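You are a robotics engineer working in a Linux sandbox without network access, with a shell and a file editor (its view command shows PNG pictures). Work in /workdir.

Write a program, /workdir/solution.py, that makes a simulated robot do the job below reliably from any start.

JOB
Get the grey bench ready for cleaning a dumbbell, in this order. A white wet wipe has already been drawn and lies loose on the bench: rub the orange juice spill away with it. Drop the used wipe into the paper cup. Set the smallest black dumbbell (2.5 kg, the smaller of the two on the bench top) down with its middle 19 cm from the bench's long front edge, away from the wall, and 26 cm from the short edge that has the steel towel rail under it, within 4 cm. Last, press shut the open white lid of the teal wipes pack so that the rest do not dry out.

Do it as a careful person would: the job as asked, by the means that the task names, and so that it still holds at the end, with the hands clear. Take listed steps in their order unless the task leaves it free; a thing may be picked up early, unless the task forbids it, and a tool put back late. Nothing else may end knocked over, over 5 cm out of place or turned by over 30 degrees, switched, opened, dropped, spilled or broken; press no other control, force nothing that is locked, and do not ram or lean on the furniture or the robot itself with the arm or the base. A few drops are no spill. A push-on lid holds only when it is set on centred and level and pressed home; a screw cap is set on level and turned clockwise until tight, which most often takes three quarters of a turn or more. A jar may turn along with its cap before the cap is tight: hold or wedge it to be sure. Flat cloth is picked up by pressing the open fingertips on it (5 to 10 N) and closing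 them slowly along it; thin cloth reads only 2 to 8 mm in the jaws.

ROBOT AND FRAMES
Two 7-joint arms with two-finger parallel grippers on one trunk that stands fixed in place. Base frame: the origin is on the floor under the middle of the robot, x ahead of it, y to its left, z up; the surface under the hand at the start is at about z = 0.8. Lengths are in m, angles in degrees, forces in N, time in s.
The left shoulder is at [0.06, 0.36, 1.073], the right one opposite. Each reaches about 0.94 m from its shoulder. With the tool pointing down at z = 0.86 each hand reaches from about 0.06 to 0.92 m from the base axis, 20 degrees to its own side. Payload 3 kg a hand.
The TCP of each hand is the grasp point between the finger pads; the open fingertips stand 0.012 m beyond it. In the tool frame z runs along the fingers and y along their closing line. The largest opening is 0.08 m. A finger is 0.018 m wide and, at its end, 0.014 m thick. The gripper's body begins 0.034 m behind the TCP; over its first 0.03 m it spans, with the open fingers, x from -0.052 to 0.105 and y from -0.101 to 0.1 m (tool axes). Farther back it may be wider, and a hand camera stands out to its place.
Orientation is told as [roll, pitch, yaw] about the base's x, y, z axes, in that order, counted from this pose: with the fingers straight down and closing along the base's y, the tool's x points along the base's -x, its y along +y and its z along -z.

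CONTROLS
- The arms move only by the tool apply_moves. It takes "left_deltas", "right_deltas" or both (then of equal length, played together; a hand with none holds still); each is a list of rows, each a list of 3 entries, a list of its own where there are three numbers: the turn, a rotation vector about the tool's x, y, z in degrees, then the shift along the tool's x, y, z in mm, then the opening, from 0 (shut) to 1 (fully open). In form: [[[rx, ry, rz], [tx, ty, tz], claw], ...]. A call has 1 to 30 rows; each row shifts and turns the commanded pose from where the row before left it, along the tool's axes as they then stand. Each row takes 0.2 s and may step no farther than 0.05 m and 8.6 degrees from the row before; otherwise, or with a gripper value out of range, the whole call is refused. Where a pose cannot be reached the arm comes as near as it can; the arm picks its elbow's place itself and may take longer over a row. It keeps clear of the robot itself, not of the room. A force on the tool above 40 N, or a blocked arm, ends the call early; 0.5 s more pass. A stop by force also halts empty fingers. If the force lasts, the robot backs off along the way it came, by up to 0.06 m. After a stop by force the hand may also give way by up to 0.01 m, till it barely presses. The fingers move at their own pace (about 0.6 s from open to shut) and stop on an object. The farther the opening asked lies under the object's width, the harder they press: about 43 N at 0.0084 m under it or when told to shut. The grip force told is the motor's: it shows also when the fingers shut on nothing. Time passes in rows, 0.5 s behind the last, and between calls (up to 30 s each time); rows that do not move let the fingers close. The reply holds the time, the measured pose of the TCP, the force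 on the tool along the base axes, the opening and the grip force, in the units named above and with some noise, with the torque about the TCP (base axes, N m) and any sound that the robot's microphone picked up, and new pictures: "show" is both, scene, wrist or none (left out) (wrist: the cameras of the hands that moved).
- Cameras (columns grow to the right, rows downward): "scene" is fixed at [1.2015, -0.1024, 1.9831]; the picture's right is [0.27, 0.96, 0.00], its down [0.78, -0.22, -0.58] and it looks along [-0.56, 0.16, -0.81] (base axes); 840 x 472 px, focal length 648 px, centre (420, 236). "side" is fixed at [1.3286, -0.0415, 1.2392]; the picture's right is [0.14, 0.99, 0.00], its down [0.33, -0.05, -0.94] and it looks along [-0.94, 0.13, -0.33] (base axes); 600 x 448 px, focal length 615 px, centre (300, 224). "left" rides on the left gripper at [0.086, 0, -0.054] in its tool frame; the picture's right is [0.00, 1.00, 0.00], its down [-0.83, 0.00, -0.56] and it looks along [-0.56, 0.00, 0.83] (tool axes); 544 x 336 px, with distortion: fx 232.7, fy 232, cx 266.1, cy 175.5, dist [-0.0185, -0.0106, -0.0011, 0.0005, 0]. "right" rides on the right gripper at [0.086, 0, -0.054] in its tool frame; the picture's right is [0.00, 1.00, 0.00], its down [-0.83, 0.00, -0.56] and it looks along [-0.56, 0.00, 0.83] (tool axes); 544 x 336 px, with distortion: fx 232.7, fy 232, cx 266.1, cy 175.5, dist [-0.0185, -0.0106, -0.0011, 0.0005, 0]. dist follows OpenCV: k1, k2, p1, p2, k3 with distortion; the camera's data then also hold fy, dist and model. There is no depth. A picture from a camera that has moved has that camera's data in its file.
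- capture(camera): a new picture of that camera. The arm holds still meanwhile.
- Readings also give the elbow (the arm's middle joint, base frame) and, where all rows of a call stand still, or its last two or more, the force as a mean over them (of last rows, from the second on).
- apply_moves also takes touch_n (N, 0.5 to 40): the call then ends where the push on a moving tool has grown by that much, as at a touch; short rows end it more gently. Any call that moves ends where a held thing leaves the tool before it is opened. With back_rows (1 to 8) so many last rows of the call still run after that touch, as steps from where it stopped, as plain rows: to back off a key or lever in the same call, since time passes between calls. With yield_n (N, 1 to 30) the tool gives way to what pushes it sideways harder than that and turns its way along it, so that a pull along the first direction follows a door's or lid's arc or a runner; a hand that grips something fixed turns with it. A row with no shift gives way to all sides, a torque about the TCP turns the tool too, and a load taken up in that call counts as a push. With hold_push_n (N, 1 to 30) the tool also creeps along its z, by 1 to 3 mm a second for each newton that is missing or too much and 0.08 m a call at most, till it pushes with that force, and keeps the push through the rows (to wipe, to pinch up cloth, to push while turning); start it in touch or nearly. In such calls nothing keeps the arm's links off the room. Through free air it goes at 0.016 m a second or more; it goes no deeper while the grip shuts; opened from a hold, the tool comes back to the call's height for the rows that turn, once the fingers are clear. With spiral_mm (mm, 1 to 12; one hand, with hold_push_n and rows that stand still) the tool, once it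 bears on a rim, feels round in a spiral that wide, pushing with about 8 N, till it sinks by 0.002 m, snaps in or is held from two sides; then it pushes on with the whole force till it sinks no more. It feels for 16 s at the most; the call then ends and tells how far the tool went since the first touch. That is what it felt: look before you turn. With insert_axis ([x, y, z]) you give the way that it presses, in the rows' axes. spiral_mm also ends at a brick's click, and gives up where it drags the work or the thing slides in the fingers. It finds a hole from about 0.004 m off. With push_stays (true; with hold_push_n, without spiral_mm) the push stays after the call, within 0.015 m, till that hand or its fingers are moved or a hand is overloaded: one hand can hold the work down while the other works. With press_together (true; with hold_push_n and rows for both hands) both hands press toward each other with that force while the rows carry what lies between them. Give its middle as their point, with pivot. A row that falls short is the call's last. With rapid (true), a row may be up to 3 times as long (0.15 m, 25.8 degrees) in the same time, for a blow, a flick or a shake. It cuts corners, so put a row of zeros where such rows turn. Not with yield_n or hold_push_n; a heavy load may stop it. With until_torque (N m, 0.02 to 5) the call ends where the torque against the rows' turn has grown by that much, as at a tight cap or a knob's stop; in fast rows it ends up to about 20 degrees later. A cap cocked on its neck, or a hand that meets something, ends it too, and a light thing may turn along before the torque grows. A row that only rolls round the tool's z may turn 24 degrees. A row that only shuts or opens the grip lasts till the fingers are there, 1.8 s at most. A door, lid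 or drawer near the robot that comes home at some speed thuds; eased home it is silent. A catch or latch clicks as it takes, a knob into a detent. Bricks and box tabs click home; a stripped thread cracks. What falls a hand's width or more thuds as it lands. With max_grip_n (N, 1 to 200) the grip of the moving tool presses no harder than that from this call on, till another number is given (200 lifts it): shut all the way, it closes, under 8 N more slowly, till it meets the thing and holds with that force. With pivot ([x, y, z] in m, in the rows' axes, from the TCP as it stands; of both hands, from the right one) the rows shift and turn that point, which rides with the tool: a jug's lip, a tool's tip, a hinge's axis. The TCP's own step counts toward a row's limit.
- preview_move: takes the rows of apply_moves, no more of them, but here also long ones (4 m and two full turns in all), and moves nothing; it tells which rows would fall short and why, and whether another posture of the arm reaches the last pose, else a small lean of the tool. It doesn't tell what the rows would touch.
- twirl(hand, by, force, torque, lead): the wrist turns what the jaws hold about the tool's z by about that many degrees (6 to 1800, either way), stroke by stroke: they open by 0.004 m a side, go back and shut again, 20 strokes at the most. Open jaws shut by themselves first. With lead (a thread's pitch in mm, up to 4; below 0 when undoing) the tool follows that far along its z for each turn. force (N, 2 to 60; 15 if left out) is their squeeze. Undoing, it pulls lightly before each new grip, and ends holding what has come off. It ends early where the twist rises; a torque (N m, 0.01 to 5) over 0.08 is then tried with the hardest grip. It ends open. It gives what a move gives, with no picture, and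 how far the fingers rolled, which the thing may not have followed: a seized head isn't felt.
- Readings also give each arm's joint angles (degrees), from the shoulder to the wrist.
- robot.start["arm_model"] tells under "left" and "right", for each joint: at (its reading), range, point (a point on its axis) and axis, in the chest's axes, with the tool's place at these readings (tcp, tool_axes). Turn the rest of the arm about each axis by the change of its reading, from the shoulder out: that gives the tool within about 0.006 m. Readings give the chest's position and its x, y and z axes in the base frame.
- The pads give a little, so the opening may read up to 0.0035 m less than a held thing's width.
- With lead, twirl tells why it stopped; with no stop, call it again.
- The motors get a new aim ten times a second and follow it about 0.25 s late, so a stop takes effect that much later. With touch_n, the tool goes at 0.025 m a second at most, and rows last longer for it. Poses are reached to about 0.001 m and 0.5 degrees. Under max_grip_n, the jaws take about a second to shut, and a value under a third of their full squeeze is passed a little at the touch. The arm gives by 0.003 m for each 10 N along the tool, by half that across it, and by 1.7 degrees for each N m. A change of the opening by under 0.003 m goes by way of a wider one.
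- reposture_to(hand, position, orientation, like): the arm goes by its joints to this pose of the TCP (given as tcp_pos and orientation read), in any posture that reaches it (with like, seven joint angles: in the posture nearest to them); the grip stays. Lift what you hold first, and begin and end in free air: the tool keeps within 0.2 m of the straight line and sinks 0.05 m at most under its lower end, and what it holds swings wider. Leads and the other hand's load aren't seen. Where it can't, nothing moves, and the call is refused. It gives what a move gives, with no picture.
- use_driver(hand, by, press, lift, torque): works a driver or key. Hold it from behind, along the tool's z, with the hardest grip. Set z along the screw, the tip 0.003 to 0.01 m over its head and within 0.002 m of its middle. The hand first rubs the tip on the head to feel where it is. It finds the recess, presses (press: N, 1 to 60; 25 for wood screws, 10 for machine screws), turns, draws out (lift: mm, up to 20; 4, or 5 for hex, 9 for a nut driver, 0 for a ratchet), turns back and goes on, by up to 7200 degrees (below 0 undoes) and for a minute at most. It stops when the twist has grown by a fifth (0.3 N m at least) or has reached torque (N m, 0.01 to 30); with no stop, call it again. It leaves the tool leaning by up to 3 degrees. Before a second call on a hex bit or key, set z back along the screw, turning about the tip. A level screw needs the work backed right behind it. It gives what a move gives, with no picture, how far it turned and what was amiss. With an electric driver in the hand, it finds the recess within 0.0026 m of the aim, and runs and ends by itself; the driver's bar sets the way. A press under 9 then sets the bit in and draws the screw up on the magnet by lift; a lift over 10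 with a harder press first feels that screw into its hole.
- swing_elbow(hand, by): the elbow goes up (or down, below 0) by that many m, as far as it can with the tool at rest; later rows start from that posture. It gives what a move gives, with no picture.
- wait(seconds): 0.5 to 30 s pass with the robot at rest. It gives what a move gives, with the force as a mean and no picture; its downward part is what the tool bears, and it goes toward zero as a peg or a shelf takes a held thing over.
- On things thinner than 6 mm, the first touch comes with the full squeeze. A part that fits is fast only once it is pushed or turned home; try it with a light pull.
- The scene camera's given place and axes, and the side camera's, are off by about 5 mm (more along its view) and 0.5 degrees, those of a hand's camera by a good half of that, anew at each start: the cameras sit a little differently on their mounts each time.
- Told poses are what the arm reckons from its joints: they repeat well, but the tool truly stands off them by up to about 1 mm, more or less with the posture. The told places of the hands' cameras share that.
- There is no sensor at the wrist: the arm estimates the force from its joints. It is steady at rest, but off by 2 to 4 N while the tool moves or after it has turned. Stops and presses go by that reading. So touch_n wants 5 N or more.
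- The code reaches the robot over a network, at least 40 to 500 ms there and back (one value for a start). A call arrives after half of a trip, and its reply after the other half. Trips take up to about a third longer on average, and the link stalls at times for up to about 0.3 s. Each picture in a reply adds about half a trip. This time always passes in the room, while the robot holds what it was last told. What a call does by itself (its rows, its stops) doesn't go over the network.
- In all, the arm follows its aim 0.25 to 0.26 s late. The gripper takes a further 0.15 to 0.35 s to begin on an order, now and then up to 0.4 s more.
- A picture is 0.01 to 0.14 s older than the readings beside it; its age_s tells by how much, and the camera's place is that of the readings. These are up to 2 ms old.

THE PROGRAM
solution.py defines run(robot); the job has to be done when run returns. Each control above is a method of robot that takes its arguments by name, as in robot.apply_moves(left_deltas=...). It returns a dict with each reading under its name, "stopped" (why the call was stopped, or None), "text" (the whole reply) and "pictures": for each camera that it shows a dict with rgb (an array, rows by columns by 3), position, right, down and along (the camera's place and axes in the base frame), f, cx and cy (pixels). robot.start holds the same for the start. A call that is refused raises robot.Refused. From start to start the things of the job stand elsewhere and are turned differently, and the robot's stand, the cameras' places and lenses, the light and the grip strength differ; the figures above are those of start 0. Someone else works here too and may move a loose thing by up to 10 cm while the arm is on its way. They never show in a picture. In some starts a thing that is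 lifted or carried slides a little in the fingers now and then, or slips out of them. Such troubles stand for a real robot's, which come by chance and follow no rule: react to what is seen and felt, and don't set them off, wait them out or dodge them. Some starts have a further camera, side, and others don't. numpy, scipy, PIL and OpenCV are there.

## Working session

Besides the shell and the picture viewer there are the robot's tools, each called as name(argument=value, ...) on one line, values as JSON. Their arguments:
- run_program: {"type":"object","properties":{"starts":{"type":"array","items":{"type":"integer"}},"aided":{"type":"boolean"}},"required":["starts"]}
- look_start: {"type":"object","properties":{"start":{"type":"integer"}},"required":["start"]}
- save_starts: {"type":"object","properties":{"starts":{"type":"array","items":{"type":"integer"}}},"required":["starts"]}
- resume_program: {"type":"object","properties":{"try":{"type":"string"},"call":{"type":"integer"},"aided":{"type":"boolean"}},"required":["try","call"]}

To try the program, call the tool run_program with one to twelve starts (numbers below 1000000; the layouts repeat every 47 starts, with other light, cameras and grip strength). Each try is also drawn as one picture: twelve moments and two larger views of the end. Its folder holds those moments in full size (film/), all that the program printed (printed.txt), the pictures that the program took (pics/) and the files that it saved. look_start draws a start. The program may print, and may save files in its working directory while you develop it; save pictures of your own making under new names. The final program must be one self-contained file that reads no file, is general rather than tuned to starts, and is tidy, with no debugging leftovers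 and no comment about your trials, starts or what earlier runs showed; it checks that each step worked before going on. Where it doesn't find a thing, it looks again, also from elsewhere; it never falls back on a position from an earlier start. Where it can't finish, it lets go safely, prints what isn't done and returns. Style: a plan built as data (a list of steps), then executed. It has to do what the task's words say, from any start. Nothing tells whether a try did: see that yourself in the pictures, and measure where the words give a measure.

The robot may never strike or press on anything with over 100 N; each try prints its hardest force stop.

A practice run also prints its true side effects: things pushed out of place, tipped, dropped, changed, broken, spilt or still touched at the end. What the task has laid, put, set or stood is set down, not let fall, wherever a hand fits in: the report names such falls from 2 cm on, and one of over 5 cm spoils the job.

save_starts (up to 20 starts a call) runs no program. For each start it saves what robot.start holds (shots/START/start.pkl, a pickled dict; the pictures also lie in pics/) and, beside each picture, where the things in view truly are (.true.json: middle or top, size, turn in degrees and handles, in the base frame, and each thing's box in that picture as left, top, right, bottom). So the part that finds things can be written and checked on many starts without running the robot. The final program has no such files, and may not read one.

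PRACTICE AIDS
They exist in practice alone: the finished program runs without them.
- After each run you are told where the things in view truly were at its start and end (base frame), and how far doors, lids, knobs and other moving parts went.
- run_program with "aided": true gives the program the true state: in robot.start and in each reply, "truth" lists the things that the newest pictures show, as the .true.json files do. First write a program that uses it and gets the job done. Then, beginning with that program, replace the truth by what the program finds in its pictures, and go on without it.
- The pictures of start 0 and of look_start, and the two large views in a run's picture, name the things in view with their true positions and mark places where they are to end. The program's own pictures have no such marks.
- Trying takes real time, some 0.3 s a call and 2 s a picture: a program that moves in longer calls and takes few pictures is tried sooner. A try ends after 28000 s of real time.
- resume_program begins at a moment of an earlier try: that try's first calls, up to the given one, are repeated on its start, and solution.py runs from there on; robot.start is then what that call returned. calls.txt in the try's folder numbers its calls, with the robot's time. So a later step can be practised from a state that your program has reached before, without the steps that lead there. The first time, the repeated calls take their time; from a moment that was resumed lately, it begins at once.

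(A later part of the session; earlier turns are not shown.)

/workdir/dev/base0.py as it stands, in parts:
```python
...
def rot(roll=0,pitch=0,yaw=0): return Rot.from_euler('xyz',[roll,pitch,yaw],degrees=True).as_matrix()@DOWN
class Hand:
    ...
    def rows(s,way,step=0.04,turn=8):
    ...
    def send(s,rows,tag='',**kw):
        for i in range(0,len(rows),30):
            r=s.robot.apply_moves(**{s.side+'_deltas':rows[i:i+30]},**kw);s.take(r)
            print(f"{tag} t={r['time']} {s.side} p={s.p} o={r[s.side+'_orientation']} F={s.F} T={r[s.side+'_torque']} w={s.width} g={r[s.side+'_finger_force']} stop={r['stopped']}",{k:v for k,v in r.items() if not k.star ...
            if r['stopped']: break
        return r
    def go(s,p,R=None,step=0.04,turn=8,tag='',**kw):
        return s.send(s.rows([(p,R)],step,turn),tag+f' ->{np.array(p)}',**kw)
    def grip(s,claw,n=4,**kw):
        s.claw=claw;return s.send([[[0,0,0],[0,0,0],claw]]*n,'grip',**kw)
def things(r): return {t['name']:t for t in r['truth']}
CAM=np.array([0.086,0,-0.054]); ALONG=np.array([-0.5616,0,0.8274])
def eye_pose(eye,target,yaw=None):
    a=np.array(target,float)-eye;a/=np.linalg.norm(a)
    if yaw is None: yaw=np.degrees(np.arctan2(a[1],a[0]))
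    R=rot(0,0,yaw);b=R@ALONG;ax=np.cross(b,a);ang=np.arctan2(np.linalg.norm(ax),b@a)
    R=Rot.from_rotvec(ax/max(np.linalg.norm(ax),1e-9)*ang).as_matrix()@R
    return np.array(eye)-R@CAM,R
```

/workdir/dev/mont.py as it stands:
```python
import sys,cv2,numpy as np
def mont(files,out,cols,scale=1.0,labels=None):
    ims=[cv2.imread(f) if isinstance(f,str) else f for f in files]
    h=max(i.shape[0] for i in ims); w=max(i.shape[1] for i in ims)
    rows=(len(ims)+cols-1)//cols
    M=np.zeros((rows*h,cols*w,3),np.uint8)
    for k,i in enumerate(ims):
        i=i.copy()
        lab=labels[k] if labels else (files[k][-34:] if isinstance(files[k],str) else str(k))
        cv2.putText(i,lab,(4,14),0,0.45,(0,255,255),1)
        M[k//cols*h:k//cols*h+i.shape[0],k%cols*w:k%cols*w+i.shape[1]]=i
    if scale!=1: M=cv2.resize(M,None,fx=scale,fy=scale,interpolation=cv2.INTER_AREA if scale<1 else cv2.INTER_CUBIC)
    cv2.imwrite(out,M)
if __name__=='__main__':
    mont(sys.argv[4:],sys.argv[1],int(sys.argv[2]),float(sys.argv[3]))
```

View /workdir/view/a.png

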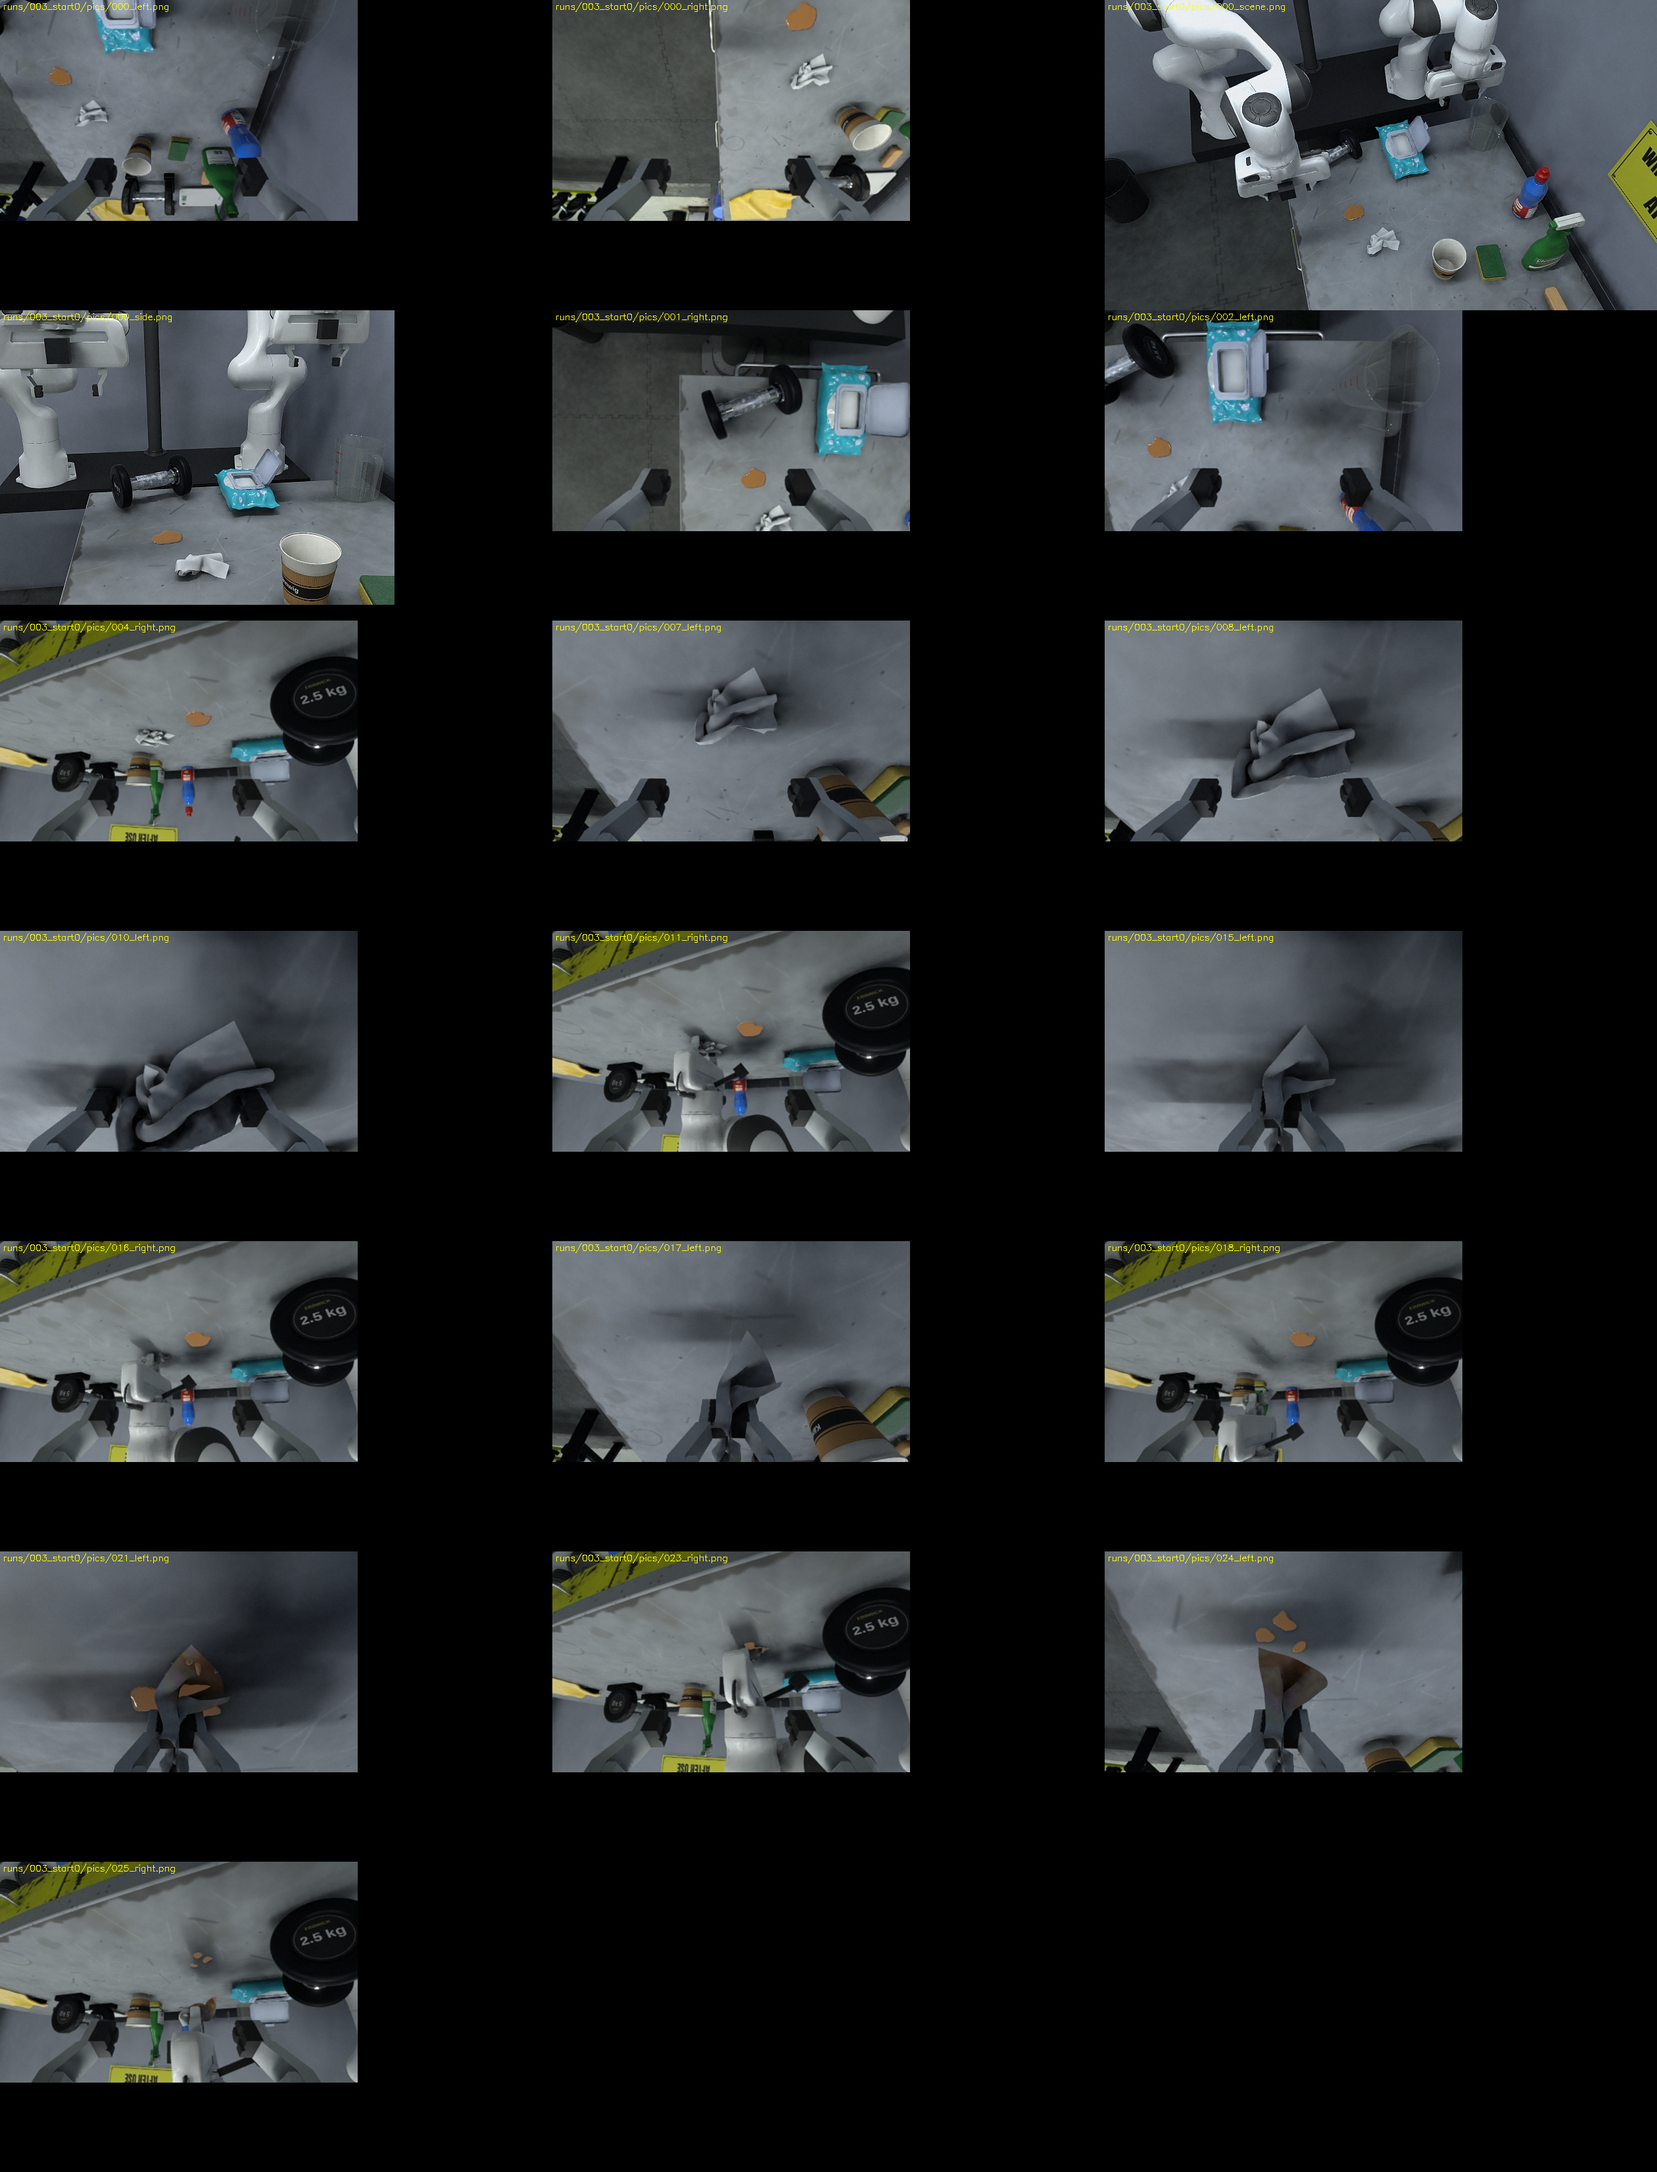

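```bash
cd /workdir; grep -n -A3 -i "preview\|short\|row 1" runs/003_start0/printed.txt | cut -c1-300 | head -12; cat > dev/e2.py <<'E'
def wp(r): 
    t=things(r).get('drawn wet wipe'); c=things(r).get('paper cup'); print('   WIPE',t and {k:t[k] for k in('centre','corners','top_z')},'CUP',c and (c['centre'],c['tilt']))
def run(robot):
    L,R=Hand(robot,'left'),Hand(robot,'right');L.claw=0
    o=np.array([0.32,-0.19,0.8]); sp=o+[0.257,0.188,0]; cup=np.array([0.828,0.201,0.912])
    L.go([sp[0]+0.01,sp[1]+0.07,0.86],rot(0,0,0),step=0.03)
    L.go([sp[0]+0.01,sp[1]+0.07,0.83],step=0.02)
    r=L.go([sp[0]+0.01,sp[1]+0.07,0.80],step=0.005,touch_n=6)
    z=L.p[2]
    L.go([sp[0]+0.01,sp[1]-0.06,z],step=0.01,hold_push_n=5,show='wrist')
    wp(robot.capture(camera='right'))
    z=L.p[2]
    L.go([sp[0]+0.01,sp[1]+0.06,z],step=0.01,hold_push_n=5,show='wrist')
    L.go(L.p+[0,0,0.12],step=0.02,show='wrist')
    wp(robot.capture(camera='right'))
    L.go(cup+[0,0,0.09],step=0.03,show='wrist')
    R.go(*eye_pose(cup+[-0.12,-0.25,0.10],cup+[0,0,0.0]),show='wrist');wp(R.last)
E
cat dev/base0.py dev/e2.py > solution.py
```

```text
3:left hand would fall short: row 1 (row 1: the arm is stretched; short by 0.243 m and 0.0 degrees; no clear posture reaches the last pose from here)
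4- ->[ 0.5703 -0.1931  0.9618] t=6.6 right p=[ 0.5707 -0.1929  0.9612] o=[0.2, -33.1, 72.4] F=[ 1.3  0.7 -1.4] T=[-0.15, 0.46, 0.28] w=0.0799 g=0.1 stop=None {}
5- ->[0.705 0.044 1.1  ] t=9.1 left p=[0.7065 0.0455 1.0995] o=[0.2, 0.0, 0.3] F=[-1.   0.   1.3] T=[-0.23, -0.17, -0.04] w=0.0799 g=0.1 stop=None {}
6- ->[0.705 0.044 0.92 ] t=10.7 left p=[0.7056 0.0429 0.9198] o=[-0.1, -0.3, -0.3] F=[-1.4 -2.5  0.2] T=[0.19, -0.18, -0.08] w=0.0799 g=0.0 stop=None {}
```

resume_program(try="003_start0", call=15, aided=true)

```text
start 0: the program ran to its end; ended at 52 s after 10 calls; force stops 0; side effects: drawn wipe is still touched; picture: runs/004_start0/film.png
truly, at the start (base frame, m): drawn wet wipe middle [0.705, 0.044, 0.812], its own corners [[0.672, 0.033, 0.811], [0.715, 0.006, 0.804], [0.737, 0.092, 0.8], [0.653, 0.071, 0.8]], 25% lying open; paper cup middle [0.828, 0.201, 0.856], turned 13.0 degrees; short two and a half kilo dumbbell middle [0.39, -0.027, 0.854], turned -159.0 degrees; cleaning bench top top [1.02, 0.19, 0.8], turned -90.0 degrees; rack wipes pack lid middle [0.401, 0.27, 0.88], turned to 120.1 degrees (shut 0.0, open 150.0); measuring jug middle [0.44, 0.495, 0.872], turned 0.0 degrees; wet wipe middle [0.402, 0.21, 0.834], its own corners [[0.322, 0.228, 0.833], [0.322, 0.192, 0.834], [0.482, 0.192, 0.834], [0.482, 0.228, 0.833]], 40% lying open; wipes pack middle [0.401, 0.21, 0.823], turned -90.0 degrees; sports drink bottle middle [0.72, 0.5, 0.917], turned 0.0 degrees; spray bottle trigger middle [0.88, 0.433, 1.025], turned to -0.0 degrees (shut 0.0, open 20.0)
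truly, at the end (base frame, m): drawn wet wipe middle [0.83, 0.201, 0.998], its own corners [[0.799, 0.199, 0.991], [0.839, 0.199, 0.99], [0.868, 0.217, 0.987], [0.789, 0.189, 0.975]], 8% lying open; paper cup middle [0.828, 0.201, 0.856], turned 13.0 degrees; short two and a half kilo dumbbell middle [0.39, -0.027, 0.854], turned -159.0 degrees; cleaning bench top top [1.02, 0.19, 0.8], turned -90.0 degrees; rack wipes pack lid middle [0.401, 0.27, 0.88], turned to 120.1 degrees (shut 0.0, open 150.0); sponge middle [0.85, 0.33, 0.816]; spray bottle trigger middle [0.88, 0.433, 1.025], turned to -0.0 degrees (shut 0.0, open 20.0); short five kilo dumbbell middle [1.08, 0.21, 0.872], turned 0.0 degrees; surface spray bottle middle [0.88, 0.47, 0.935], turned 90.0 degrees; sports drink bottle middle [0.72, 0.5, 0.917], turned 0.0 degrees; nail brush middle [1.01, 0.45, 0.817], turned 0.0 degrees; left bench drawer middle [0.597, -0.02, 0.66], slid to 0.0 (shut 0.0, open 0.36); wet wipe middle [0.402, 0.21, 0.834], its own corners [[0.322, 0.228, 0.833], [0.322, 0.192, 0.834], [0.482, 0.192, 0.834], [0.482, 0.228, 0.833]], 40% lying open; wipes pack middle [0.401, 0.21, 0.823], turned -90.0 degrees
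truly, parts that move: rack wipes pack lid turns from 0 (shut) to 150 (open) degrees: 120.1 at the start, 120.1 to 120.1 on the way, 120.1 at the end; spray bottle trigger turns from 0 (shut) to 20 (open) degrees: -0 at the start, -0 to -0 on the way, -0 at the end; left bench drawer slides from 0 (shut) to 360 (open) mm: 0 at the start, 0 to 0 on the way, 0 at the end; middle bench drawer slides from 0 (shut) to 360 (open) mm: 0 at the start, 0 to 0 on the way, 0 at the end
 ->[0.587 0.068 0.86 ] t=35.5 left p=[0.5871 0.0676 0.8602] o=[0.0, 0.3, 0.3] F=[-0.4 -0.9 -0.8] T=[0.1, 0.08, -0.12] w=0.0032 g=43.0 stop=None {}
 ->[0.587 0.068 0.83 ] t=36.5 left p=[0.5873 0.0685 0.8306] o=[0.0, 0.3, 0.3] F=[-1.7 -2.5  0.8] T=[0.22, -0.16, -0.09] w=0.0032 g=43.3 stop=None {}
 ->[0.587 0.068 0.8  ] t=38.3 left p=[0.587  0.0677 0.8153] o=[-0.1, 0.2, 0.3] F=[1.2 0.8 0. ] T=[0.05, 0.18, -0.05] w=0.0032 g=43.2 stop=stopped in row 6 (left hand): the force on the tool changed by as much as was asked; the commanded pose now lies on the row's line, as far along as the tool got {'stopped in row 6 (left hand)': "the force on the tool changed by as much as was asked; the commanded pose now lies on the row's line, as far along as the tool got"}
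 ->[ 0.587  -0.062   0.8153] t=41.5 left p=[ 0.5868 -0.0622  0.8144] o=[-0.1, 0.0, 0.3] F=[-0.3  3.8  5.2] T=[-0.02, 0.03, -0.14] w=0.0032 g=43.2 stop=None {}
   WIPE {'centre': [0.589, -0.06, 0.811], 'corners': [[0.628, -0.046, 0.802], [0.539, -0.047, 0.8], [0.553, -0.069, 0.818], [0.617, -0.074, 0.82]], 'top_z': 0.836} CUP ([0.828, 0.201, 0.856], 0)
 ->[0.587  0.058  0.8144] t=45.0 left p=[0.5876 0.0555 0.8143] o=[-0.2, 0.0, 0.2] F=[0.7 0.8 5.5] T=[-0.22, 0.26, 0.14] w=0.0032 g=43.0 stop=None {}
 ->[0.5876 0.0555 0.9343] t=46.9 left p=[0.5871 0.0575 0.9304] o=[-0.2, 0.0, 0.2] F=[ 0.4  2.  -1.1] T=[-0.12, 0.07, 0.08] w=0.0032 g=42.8 stop=None {}
   WIPE {'centre': [0.59, 0.058, 0.927], 'corners': [[0.617, 0.046, 0.936], [0.627, 0.074, 0.916], [0.558, 0.072, 0.916], [0.549, 0.046, 0.903]], 'top_z': 0.953} CUP ([0.828, 0.201, 0.856], 0)
 ->[0.828 0.201 1.002] t=49.8 left p=[0.8281 0.1995 1.0021] o=[-0.2, 0.0, 0.2] F=[ 1.7  1.3 -0.8] T=[-0.18, 0.28, 0.08] w=0.0032 g=43.0 stop=None {}
 ->[0.7518 0.0423 1.0189] t=52.1 right p=[0.7518 0.0421 1.0195] o=[0.0, -35.5, 64.2] F=[ 0.4 -0.6 -1.3] T=[-0.08, 0.21, 0.14] w=0.0799 g=0.1 stop=None {}
   WIPE {'centre': [0.83, 0.2, 0.998], 'corners': [[0.858, 0.188, 1.008], [0.868, 0.216, 0.988], [0.798, 0.214, 0.988], [0.79, 0.189, 0.975]], 'top_z': 1.024} CUP ([0.828, 0.201, 0.856], 0)
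```

```bash
cd /workdir; ls runs/004_start0/pics/*.png | tr '\n' ' '; python3 dev/mont.py view/a.png 3 1 $(ls runs/004_start0/pics/*.png | grep -v scene | grep -v side | tail -7)
```

```text
runs/004_start0/pics/019_right.png runs/004_start0/pics/024_left.png runs/004_start0/pics/026_right.png runs/004_start0/pics/027_left.png runs/004_start0/pics/028_left.png runs/004_start0/pics/030_right.png runs/004_start0/pics/031_left.png runs/004_start0/pics/032_right.png 
```

View /workdir/view/a.png

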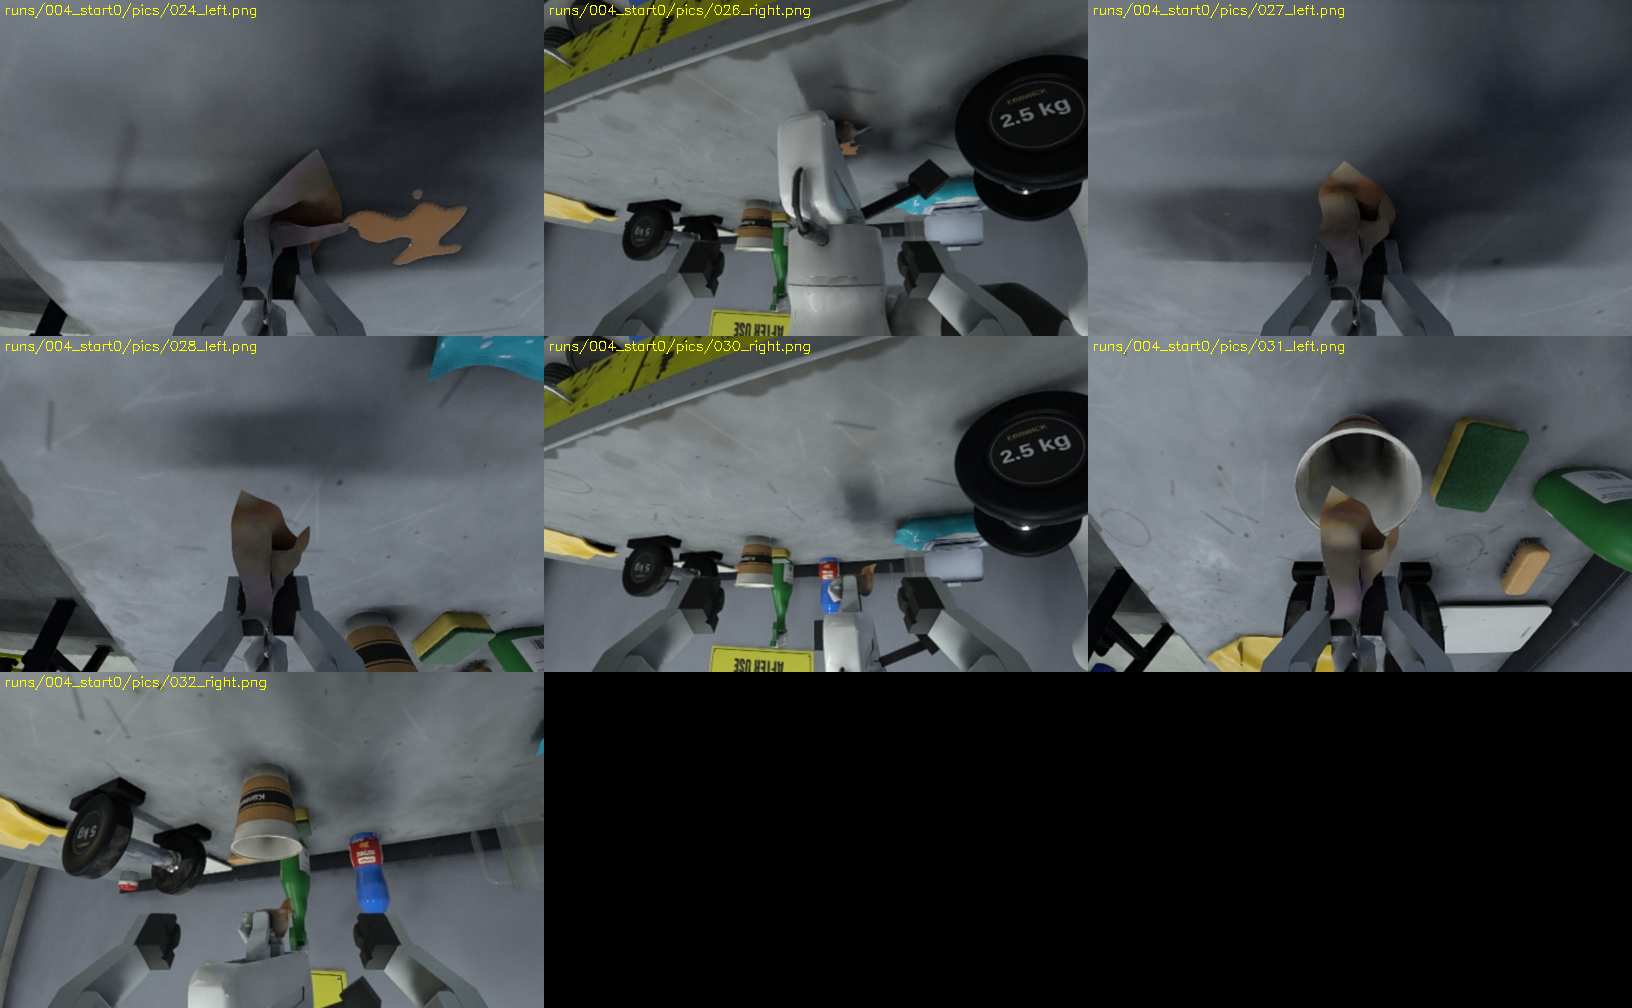

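```bash
cd /workdir; tail -3 runs/004_start0/calls.txt; sed -i "s/if not k.startswith(('left','right','chest'))/if not k.startswith(('left','right','chest','stopped'))/; s/stop={r\['stopped'\]}/stop={str(r['stopped'])[:75]}/" dev/base0.py; cat > dev/e3.py <<'E'
def wp(r,*names): 
    T=things(r)
    for n in T:
        if any(k in n for k in names): print('     ',n,{k:v for k,v in T[n].items() if k in('centre','corners','top_z','yaw','tilt','now')})
def run(robot):
    L,R=Hand(robot,'left'),Hand(robot,'right');L.claw=0
    o=np.array([0.32,-0.19,0.8]); cup=np.array([0.828,0.201,0.912])
    L.go(cup+[0,0,0.04],step=0.02)
    L.go(cup+[0,0,-0.022],step=0.006,show='wrist');wp(robot.capture(camera='right'),'drawn','cup')
    L.grip(0.35,n=1,show='wrist');wp(L.last,'drawn','cup')
    L.go(cup+[0,0,0.10],step=0.012,show='wrist');wp(robot.capture(camera='right'),'drawn','cup')
    L.go([0.55,0.33,1.15],rot(0,0,0))
    # dumbbell
    d=np.array([0.39,-0.027,0.854]); yaw=-159+90
    Q=rot(0,0,yaw+180)@Rot.from_euler('y',9,degrees=True).as_matrix()
    print(Q)
    R.go([0.6,-0.05,1.08]); R.go(d+[0,0,0.16],Q,show='wrist')
    R.claw=0.75
    R.go(d+[0,0,0.07],step=0.03,show='wrist')
    R.go(d+[0,0,-0.001],step=0.01,touch_n=8,show='both')
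    R.grip(0,n=1,show='wrist')
    R.go(R.p+[0,0,0.022],step=0.004,show='wrist');wp(R.last,'two and')
    R.grip(0,n=2);R.grip(0,n=2)
    g=o+[0.26,0.19,0]
    R.go([g[0],g[1],R.p[2]],step=0.012,show='wrist');wp(R.last,'two and')
    R.go([g[0],g[1],0.84],step=0.003,touch_n=18);print(R.last['text'][:200])
    R.grip(0,n=3)
    R.grip(0.5,n=1);R.grip(0.75,n=1,show='wrist');wp(R.last,'two and')
    R.go(R.p+[0,0,0.15],step=0.02,show='wrist');wp(R.last,'two and')
    R.go([0.45,-0.15,1.1]); wp(robot.capture(camera='right'),'two and')
    R.go(*eye_pose(np.array([0.62,0.08,1.0]),[0.401,0.22,0.85],100),show='wrist');wp(R.last,'two and','lid')
E
cat dev/base0.py dev/e3.py > solution.py; python3 - <<'E'
import sys; sys.path.insert(0,'/workdir/dev')
from base0 import *
Q=rot(0,0,111)@Rot.from_euler('y',9,degrees=True).as_matrix(); print(Q@CAM, rot(0,0,111)@CAM)
E
```

```text
23 47.0 s capture
24 49.8 s apply_moves
25 52.1 s apply_moves
[ 0.0274 -0.0714  0.0668] [ 0.0308 -0.0803  0.054 ]
```

resume_program(try="004_start0", call=25, aided=true)

```text
start 0: the program ran to its end; ended at 99 s after 24 calls; force stops 0; side effects: none; picture: runs/005_start0/film.png
truly, at the start (base frame, m): drawn wet wipe middle [0.705, 0.044, 0.812], its own corners [[0.672, 0.033, 0.811], [0.715, 0.006, 0.804], [0.737, 0.092, 0.8], [0.653, 0.071, 0.8]], 25% lying open; paper cup middle [0.828, 0.201, 0.856], turned 13.0 degrees; short two and a half kilo dumbbell middle [0.39, -0.027, 0.854], turned -159.0 degrees; cleaning bench top top [1.02, 0.19, 0.8], turned -90.0 degrees; rack wipes pack lid middle [0.401, 0.27, 0.88], turned to 120.1 degrees (shut 0.0, open 150.0); measuring jug middle [0.44, 0.495, 0.872], turned 0.0 degrees; wet wipe middle [0.402, 0.21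, 0.834], its own corners [[0.322, 0.228, 0.833], [0.322, 0.192, 0.834], [0.482, 0.192, 0.834], [0.482, 0.228, 0.833]], 40% lying open; wipes pack middle [0.401, 0.21, 0.823], turned -90.0 degrees; sports drink bottle middle [0.72, 0.5, 0.917], turned 0.0 degrees; spray bottle trigger middle [0.88, 0.433, 1.025], turned to -0.0 degrees (shut 0.0, open 20.0)
truly, at the end (base frame, m): drawn wet wipe middle [0.83, 0.2, 0.816], its own corners [[0.803, 0.198, 0.81], [0.841, 0.191, 0.808], [0.843, 0.205, 0.824], [0.802, 0.192, 0.814]], 10% lying open; paper cup middle [0.828, 0.201, 0.856], turned 13.0 degrees; short two and a half kilo dumbbell middle [0.587, 0.003, 0.854], turned -159.0 degrees; cleaning bench top top [1.02, 0.19, 0.8], turned -90.0 degrees; rack wipes pack lid middle [0.401, 0.27, 0.88], turned to 120.1 degrees (shut 0.0, open 150.0); wet wipe middle [0.402, 0.21, 0.834], its own corners [[0.322, 0.228, 0.833], [0.322, 0.192, 0.834], [0.482, 0.192, 0.834], [0.482, 0.228, 0.833]], 40% lying open; wipes pack middle [0.401, 0.21, 0.823], turned -90.0 degrees; sports drink bottle middle [0.72, 0.5, 0.917], turned 0.0 degrees; measuring jug middle [0.44, 0.495, 0.872], turned 0.0 degrees; left bench drawer middle [0.597, -0.02, 0.66], slid to 0.0 (shut 0.0, open 0.36); spray bottle trigger middle [0.88, 0.433, 1.025], turned to -0.0 degrees (shut 0.0, open 20.0); sponge middle [0.85, 0.33, 0.816]; surface spray bottle middle [0.88, 0.47, 0.935], turned 90.0 degrees
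truly, parts that move: rack wipes pack lid turns from 0 (shut) to 150 (open) degrees: 120.1 at the start, 120.1 to 120.1 on the way, 120.1 at the end; spray bottle trigger turns from 0 (shut) to 20 (open) degrees: -0 at the start, -0 to -0 on the way, -0 at the end; left bench drawer slides from 0 (shut) to 360 (open) mm: 0 at the start, 0 to 0 on the way, 0 at the end; middle bench drawer slides from 0 (shut) to 360 (open) mm: 0 at the start, 0 to 0 on the way, 0 at the end
 -0.0277  0.8748] o=[0.2, 8.8, 111.3] F=[ -1.   -1.1 -25.4] T=[0.16, -0.21, 0.03] w=0.0338 g=43.0 stop=None {}
      short two and a half kilo dumbbell {'centre': [0.389, -0.028, 0.876], 'yaw': -159.0, 'tilt': 0}
grip t=78.4 right p=[ 0.3893 -0.0276  0.8748] o=[0.2, 8.8, 111.3] F=[  0.   -1.7 -25.2] T=[0.23, -0.04, 0.02] w=0.0338 g=43.2 stop=None {}
grip t=79.5 right p=[ 0.3893 -0.0276  0.8748] o=[0.2, 8.8, 111.4] F=[ -0.1  -1.4 -25.2] T=[0.22, -0.08, 0.03] w=0.0338 g=43.1 stop=None {}
 ->[0.58   0.     0.8748] t=84.2 right p=[ 0.5802 -0.0017  0.8747] o=[0.3, 8.8, 111.4] F=[ -2.8   0.1 -26.5] T=[-0.11, -0.36, -0.08] w=0.0338 g=43.0 stop=None {}
      short two and a half kilo dumbbell {'centre': [0.58, -0.002, 0.875], 'yaw': -159.0, 'tilt': 0}
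 ->[0.58 0.   0.84] t=87.2 right p=[0.5803 0.0001 0.8532] o=[0.3, 8.7, 111.3] F=[  0.9  -1.6 -17.9] T=[0.14, 0.35, 0.15] w=0.0338 g=43.0 stop=stopped in row 12 (right hand): the force on the tool changed by as much as {}
time: 87.2
left_tcp_pos: [0.5513, 0.3299, 1.1512]
left_orientation: [-0.1, 0.1, 0.1]
left_contact_force: [2.4, 2.5, 0.6]
left_torque: [-0.2, 0.35, -0.06]
left_width: 0.0284
left_finger_force: 0.0
left
grip t=88.4 right p=[0.5803 0.0002 0.8532] o=[0.3, 8.7, 111.4] F=[  0.7  -1.3 -18.2] T=[0.18, 0.34, 0.16] w=0.0338 g=43.2 stop=None {}
grip t=89.8 right p=[0.5811 0.0007 0.8538] o=[-0.1, 9.0, 111.3] F=[3.5 0.6 2.7] T=[0.18, 0.3, 0.14] w=0.04 g=1.1 stop=None {}
grip t=91.8 right p=[0.5804 0.0002 0.8522] o=[-0.1, 9.0, 111.3] F=[2.3 0.9 2.8] T=[0.1, 0.37, 0.04] w=0.0601 g=0.1 stop=None {}
      short two and a half kilo dumbbell {'centre': [0.587, 0.003, 0.854], 'yaw': -159.0, 'tilt': 8}
 ->[0.5804 0.0002 1.0022] t=94.1 right p=[ 0.581  -0.0003  1.0009] o=[-0.1, 9.0, 111.3] F=[2.2 1.8 0.5] T=[-0.06, 0.38, 0.11] w=0.0601 g=0.0 stop=None {}
      short two and a half kilo dumbbell {'centre': [0.587, 0.003, 0.854], 'yaw': -159.0, 'tilt': 8}
 ->[ 0.45 -0.15  1.1 ] t=96.0 right p=[ 0.4497 -0.1498  1.1008] o=[-0.3, 8.9, 111.3] F=[ 3.   0.6 -0.3] T=[0.0, 0.31, 0.09] w=0.0601 g=0.2 stop=None {}
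      short two and a half kilo dumbbell {'centre': [0.587, 0.003, 0.854], 'yaw': -159.0, 'tilt': 8}
 ->[0.5502 0.1518 0.9828] t=98.8 right p=[0.5473 0.1447 0.9845] o=[30.1, -17.7, 118.3] F=[2.5 0.9 1.1] T=[-0.02, 0.46, 0.33] w=0.0601 g=0.0 stop=None {}
      short two and a half kilo dumbbell {'centre': [0.587, 0.003, 0.854], 'yaw': -159.0, 'tilt': 8}
      rack wipes pack lid {'centre': [0.401, 0.27, 0.88], 'now': 120.1}
```

```bash
cd /workdir; d=$(ls -d runs/* | tail -1); python3 dev/mont.py view/a.png 4 0.85 $(ls $d/pics/*.png | grep -v scene | grep -v side | tail -16)
```

```text
(no output)
```

View /workdir/view/a.png

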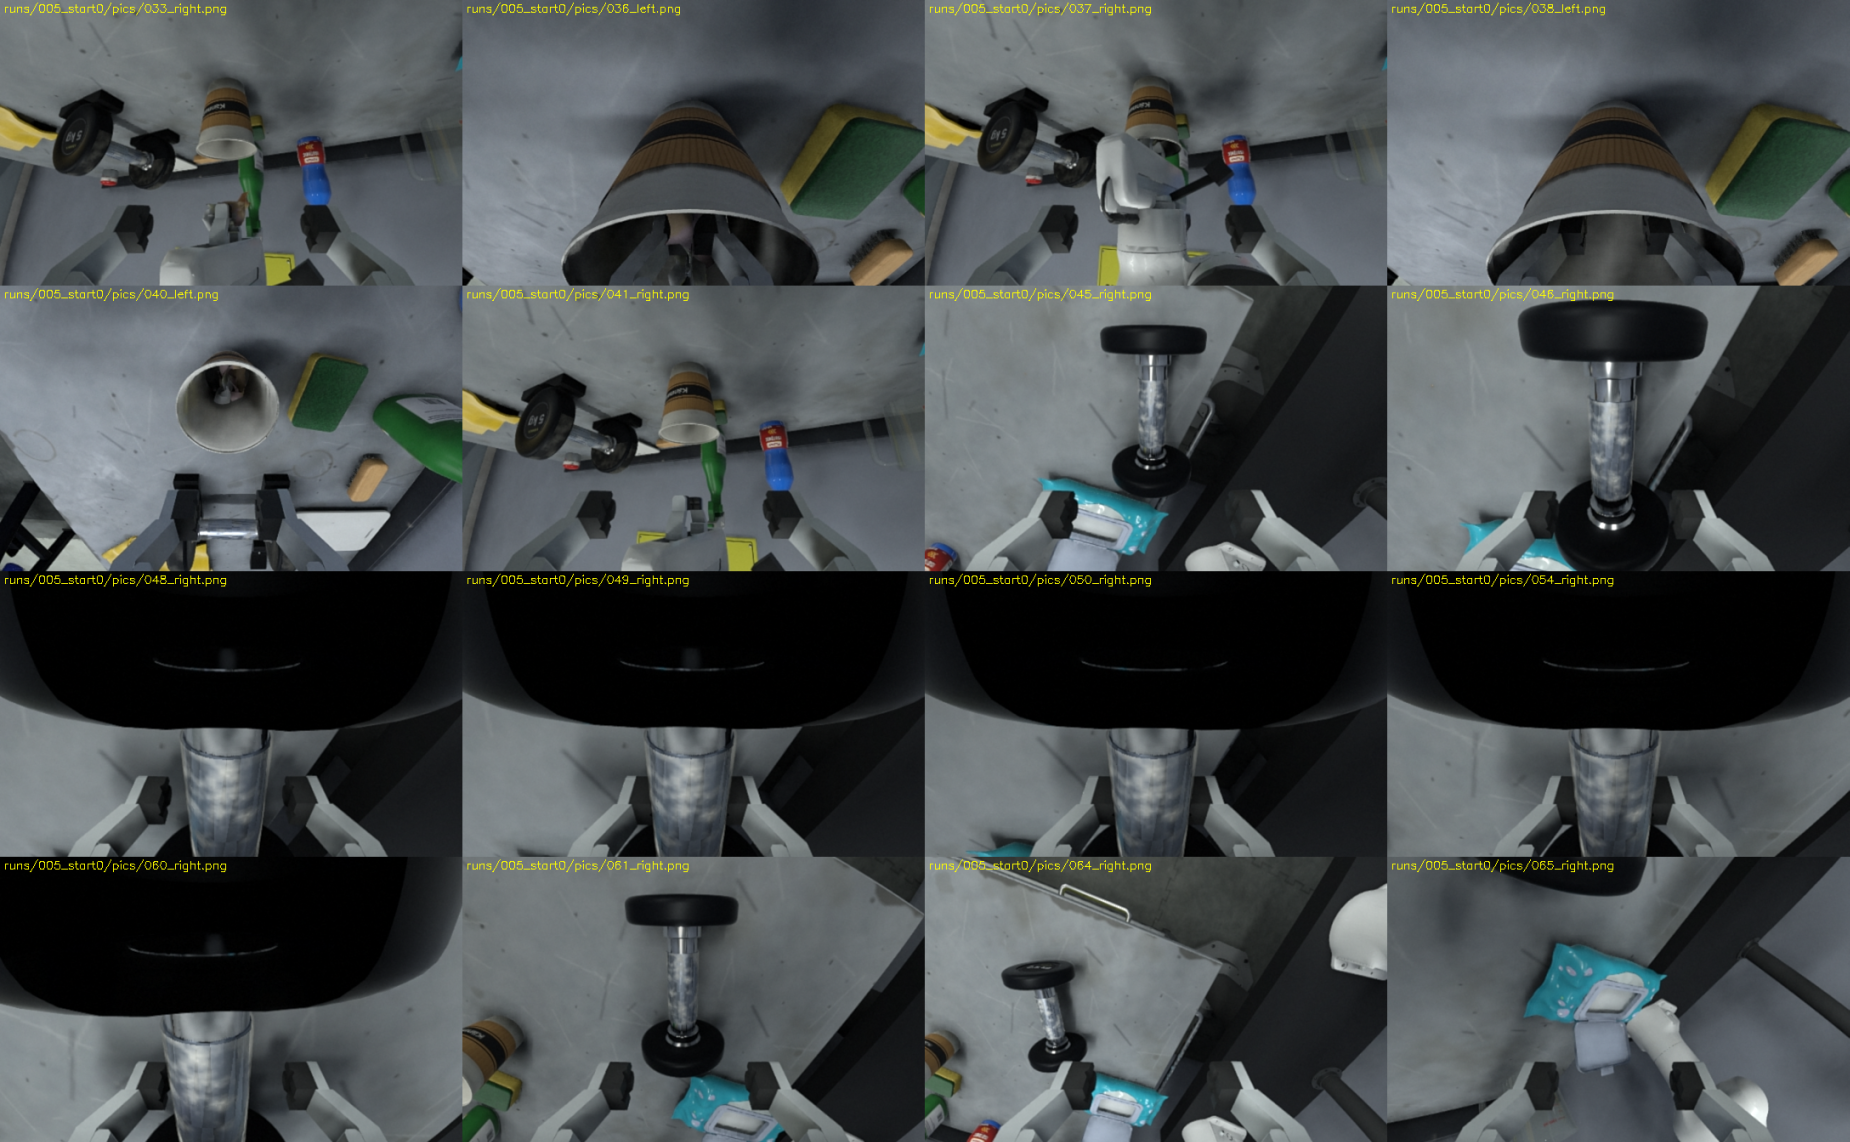

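```bash
cd /workdir; tail -1 runs/005_start0/calls.txt; head -22 runs/005_start0/printed.txt | cut -c1-220; cat > dev/e4.py <<'E'
def wp(r,*names): 
    T=things(r)
    for n in T:
        if any(k in n for k in names): print('     ',n,{k:v for k,v in T[n].items() if k in('centre','yaw','tilt','now','pivot')})
def run(robot):
    L,R=Hand(robot,'left'),Hand(robot,'right');L.claw=0.3
    R.go([0.5,-0.05,1.12],rot(0,0,60))
    R.go(*eye_pose(np.array([0.45,-0.10,1.05]),[0.401,0.22,0.85],90),show='wrist')
    pv=np.array([0.401,0.247,0.85])
    L.go(pv+[0,-0.04,0.25],rot(0,0,85),show='wrist')
    L.go(pv+[0,0.068,0.12],show='wrist')
    L.go(pv+[0,0.068,0.055],step=0.015,show='wrist');wp(L.last,'pack')
    def at(a,r=0.056):
        a=np.radians(a);return pv+[0,-r*np.cos(a)+0.009,r*np.sin(a)+0.012]
    for A in ([125,110,95,80],[65,50,35],[25,15]):
        L.send(L.rows([(at(a),) for a in A],0.008),show='wrist');wp(L.last,'pack')
    r=L.go(at(0)+[0,0,-0.01],step=0.003,touch_n=6,show='wrist');wp(L.last,'pack')
    robot.capture(camera='right')
    for F in (5,10,15):
        r=L.send([[[0,0,0],[0,0,0],L.claw]]*6,hold_push_n=F,show='wrist');wp(L.last,'pack');print([l for l in r['text'].split('\n') if not l.startswith(('left','right','chest'))])
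    L.go(L.p+[0,0,0.08],step=0.02,show='wrist');wp(L.last,'pack')
    L.go(L.p+[0,0,0.15],show='both');wp(L.last,'pack')
    robot.capture(camera='right')
E
cat dev/base0.py dev/e4.py > solution.py
```

```text
49 98.8 s apply_moves
 ->[0.828 0.201 0.952] t=53.4 left p=[0.8279 0.2011 0.9521] o=[-0.3, -0.1, 0.2] F=[0.8 1.  1.3] T=[-0.08, 0.1, -0.13] w=0.0032 g=43.2 stop=None {}
 ->[0.828 0.201 0.89 ] t=56.2 left p=[0.8277 0.2008 0.8902] o=[-0.3, -0.1, 0.2] F=[ 0.1  1.  -1.2] T=[-0.05, 0.22, 0.01] w=0.0032 g=42.9 stop=None {}
      drawn wet wipe {'centre': [0.83, 0.202, 0.885], 'corners': [[0.858, 0.189, 0.895], [0.861, 0.217, 0.885], [0.798, 0.216, 0.875], [0.798, 0.187, 0.876]], 'top_z': 0.911}
      paper cup {'centre': [0.828, 0.201, 0.856], 'yaw': 13.0, 'tilt': 0}
grip t=57.7 left p=[0.8276 0.2009 0.8897] o=[-0.3, 0.0, 0.2] F=[ 0.1  1.1 -0.9] T=[-0.13, 0.19, 0.06] w=0.0284 g=0.1 stop=None {}
      drawn wet wipe {'centre': [0.83, 0.2, 0.816], 'corners': [[0.849, 0.222, 0.826], [0.807, 0.221, 0.819], [0.804, 0.188, 0.807], [0.852, 0.183, 0.831]], 'top_z': 0.843}
      paper cup {'centre': [0.828, 0.201, 0.856], 'yaw': 13.0, 'tilt': 0}
 ->[0.828 0.201 1.012] t=60.5 left p=[0.8282 0.2009 1.0115] o=[-0.3, 0.0, 0.2] F=[0.4 2.  0.2] T=[-0.22, -0.03, 0.03] w=0.0284 g=0.1 stop=None {}
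      drawn wet wipe {'centre': [0.83, 0.2, 0.816], 'corners': [[0.849, 0.222, 0.826], [0.807, 0.221, 0.819], [0.804, 0.188, 0.807], [0.852, 0.183, 0.831]], 'top_z': 0.843}
      paper cup {'centre': [0.828, 0.201, 0.856], 'yaw': 13.0, 'tilt': 0}
 ->[0.55 0.33 1.15] t=64.0 left p=[0.5509 0.3302 1.1511] o=[-0.1, 0.1, 0.1] F=[ 0.3  1.6 -0.3] T=[-0.11, 0.15, 0.03] w=0.0284 g=0.0 stop=None {}
[[ 0.354  -0.9336  0.0561]
 [-0.9221 -0.3584 -0.146 ]
 [ 0.1564  0.     -0.9877]]
 ->[ 0.6  -0.05  1.08] t=65.6 right p=[ 0.5997 -0.0508  1.0778] o=[-0.2, -35.9, 64.2] F=[ 2.2  2.1 -2.6] T=[-0.1, 0.48, 0.32] w=0.0799 g=0.1 stop=None {}
 ->[ 0.39  -0.027  1.014] t=68.0 right p=[ 0.391  -0.0278  1.0146] o=[-0.3, 8.9, 111.5] F=[3.2 0.8 0.4] T=[-0.32, 0.48, 0.07] w=0.0799 g=0.0 stop=None {}
 ->[ 0.39  -0.027  0.924] t=69.7 right p=[ 0.3885 -0.027   0.9241] o=[-0.2, 8.9, 111.5] F=[3.5 0.7 0.5] T=[-0.36, 0.63, 0.13] w=0.0601 g=0.0 stop=None {}
 ->[ 0.39  -0.027  0.853] t=73.2 right p=[ 0.3893 -0.0273  0.8529] o=[-0.2, 8.8, 111.5] F=[-1.1  0.5 -0.7] T=[-0.14, -0.21, 0.14] w=0.0601 g=0.0 stop=None {}
grip t=75.3 right p=[ 0.3893 -0.0273  0.8531] o=[-0.2, 8.8, 111.4] F=[-1.5 -0.2 -1.4] T=[0.14, -0.1, 0.26] w=0.0338 g=43.1 stop=None {}
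 ->[ 0.3893 -0.0273  0.8751] t=77.3 right p=[ 0.3892 -0.0277  0.8748] o=[0.2, 8.8, 111.3] F=[ -1.   -1.1 -25.4] T=[0.16, -0.21, 0.03] w=0.0338 g=43.0 stop=None {}
      short two and a half kilo dumbbell {'centre': [0.389, -0.028, 0.876], 'yaw': -159.0, 'tilt': 0}
grip t=78.4 right p=[ 0.3893 -0.0276  0.8748] o=[0.2, 8.8, 111.3] F=[  0.   -1.7 -25.2] T=[0.23, -0.04, 0.02] w=0.0338 g=43.2 stop=None {}
```

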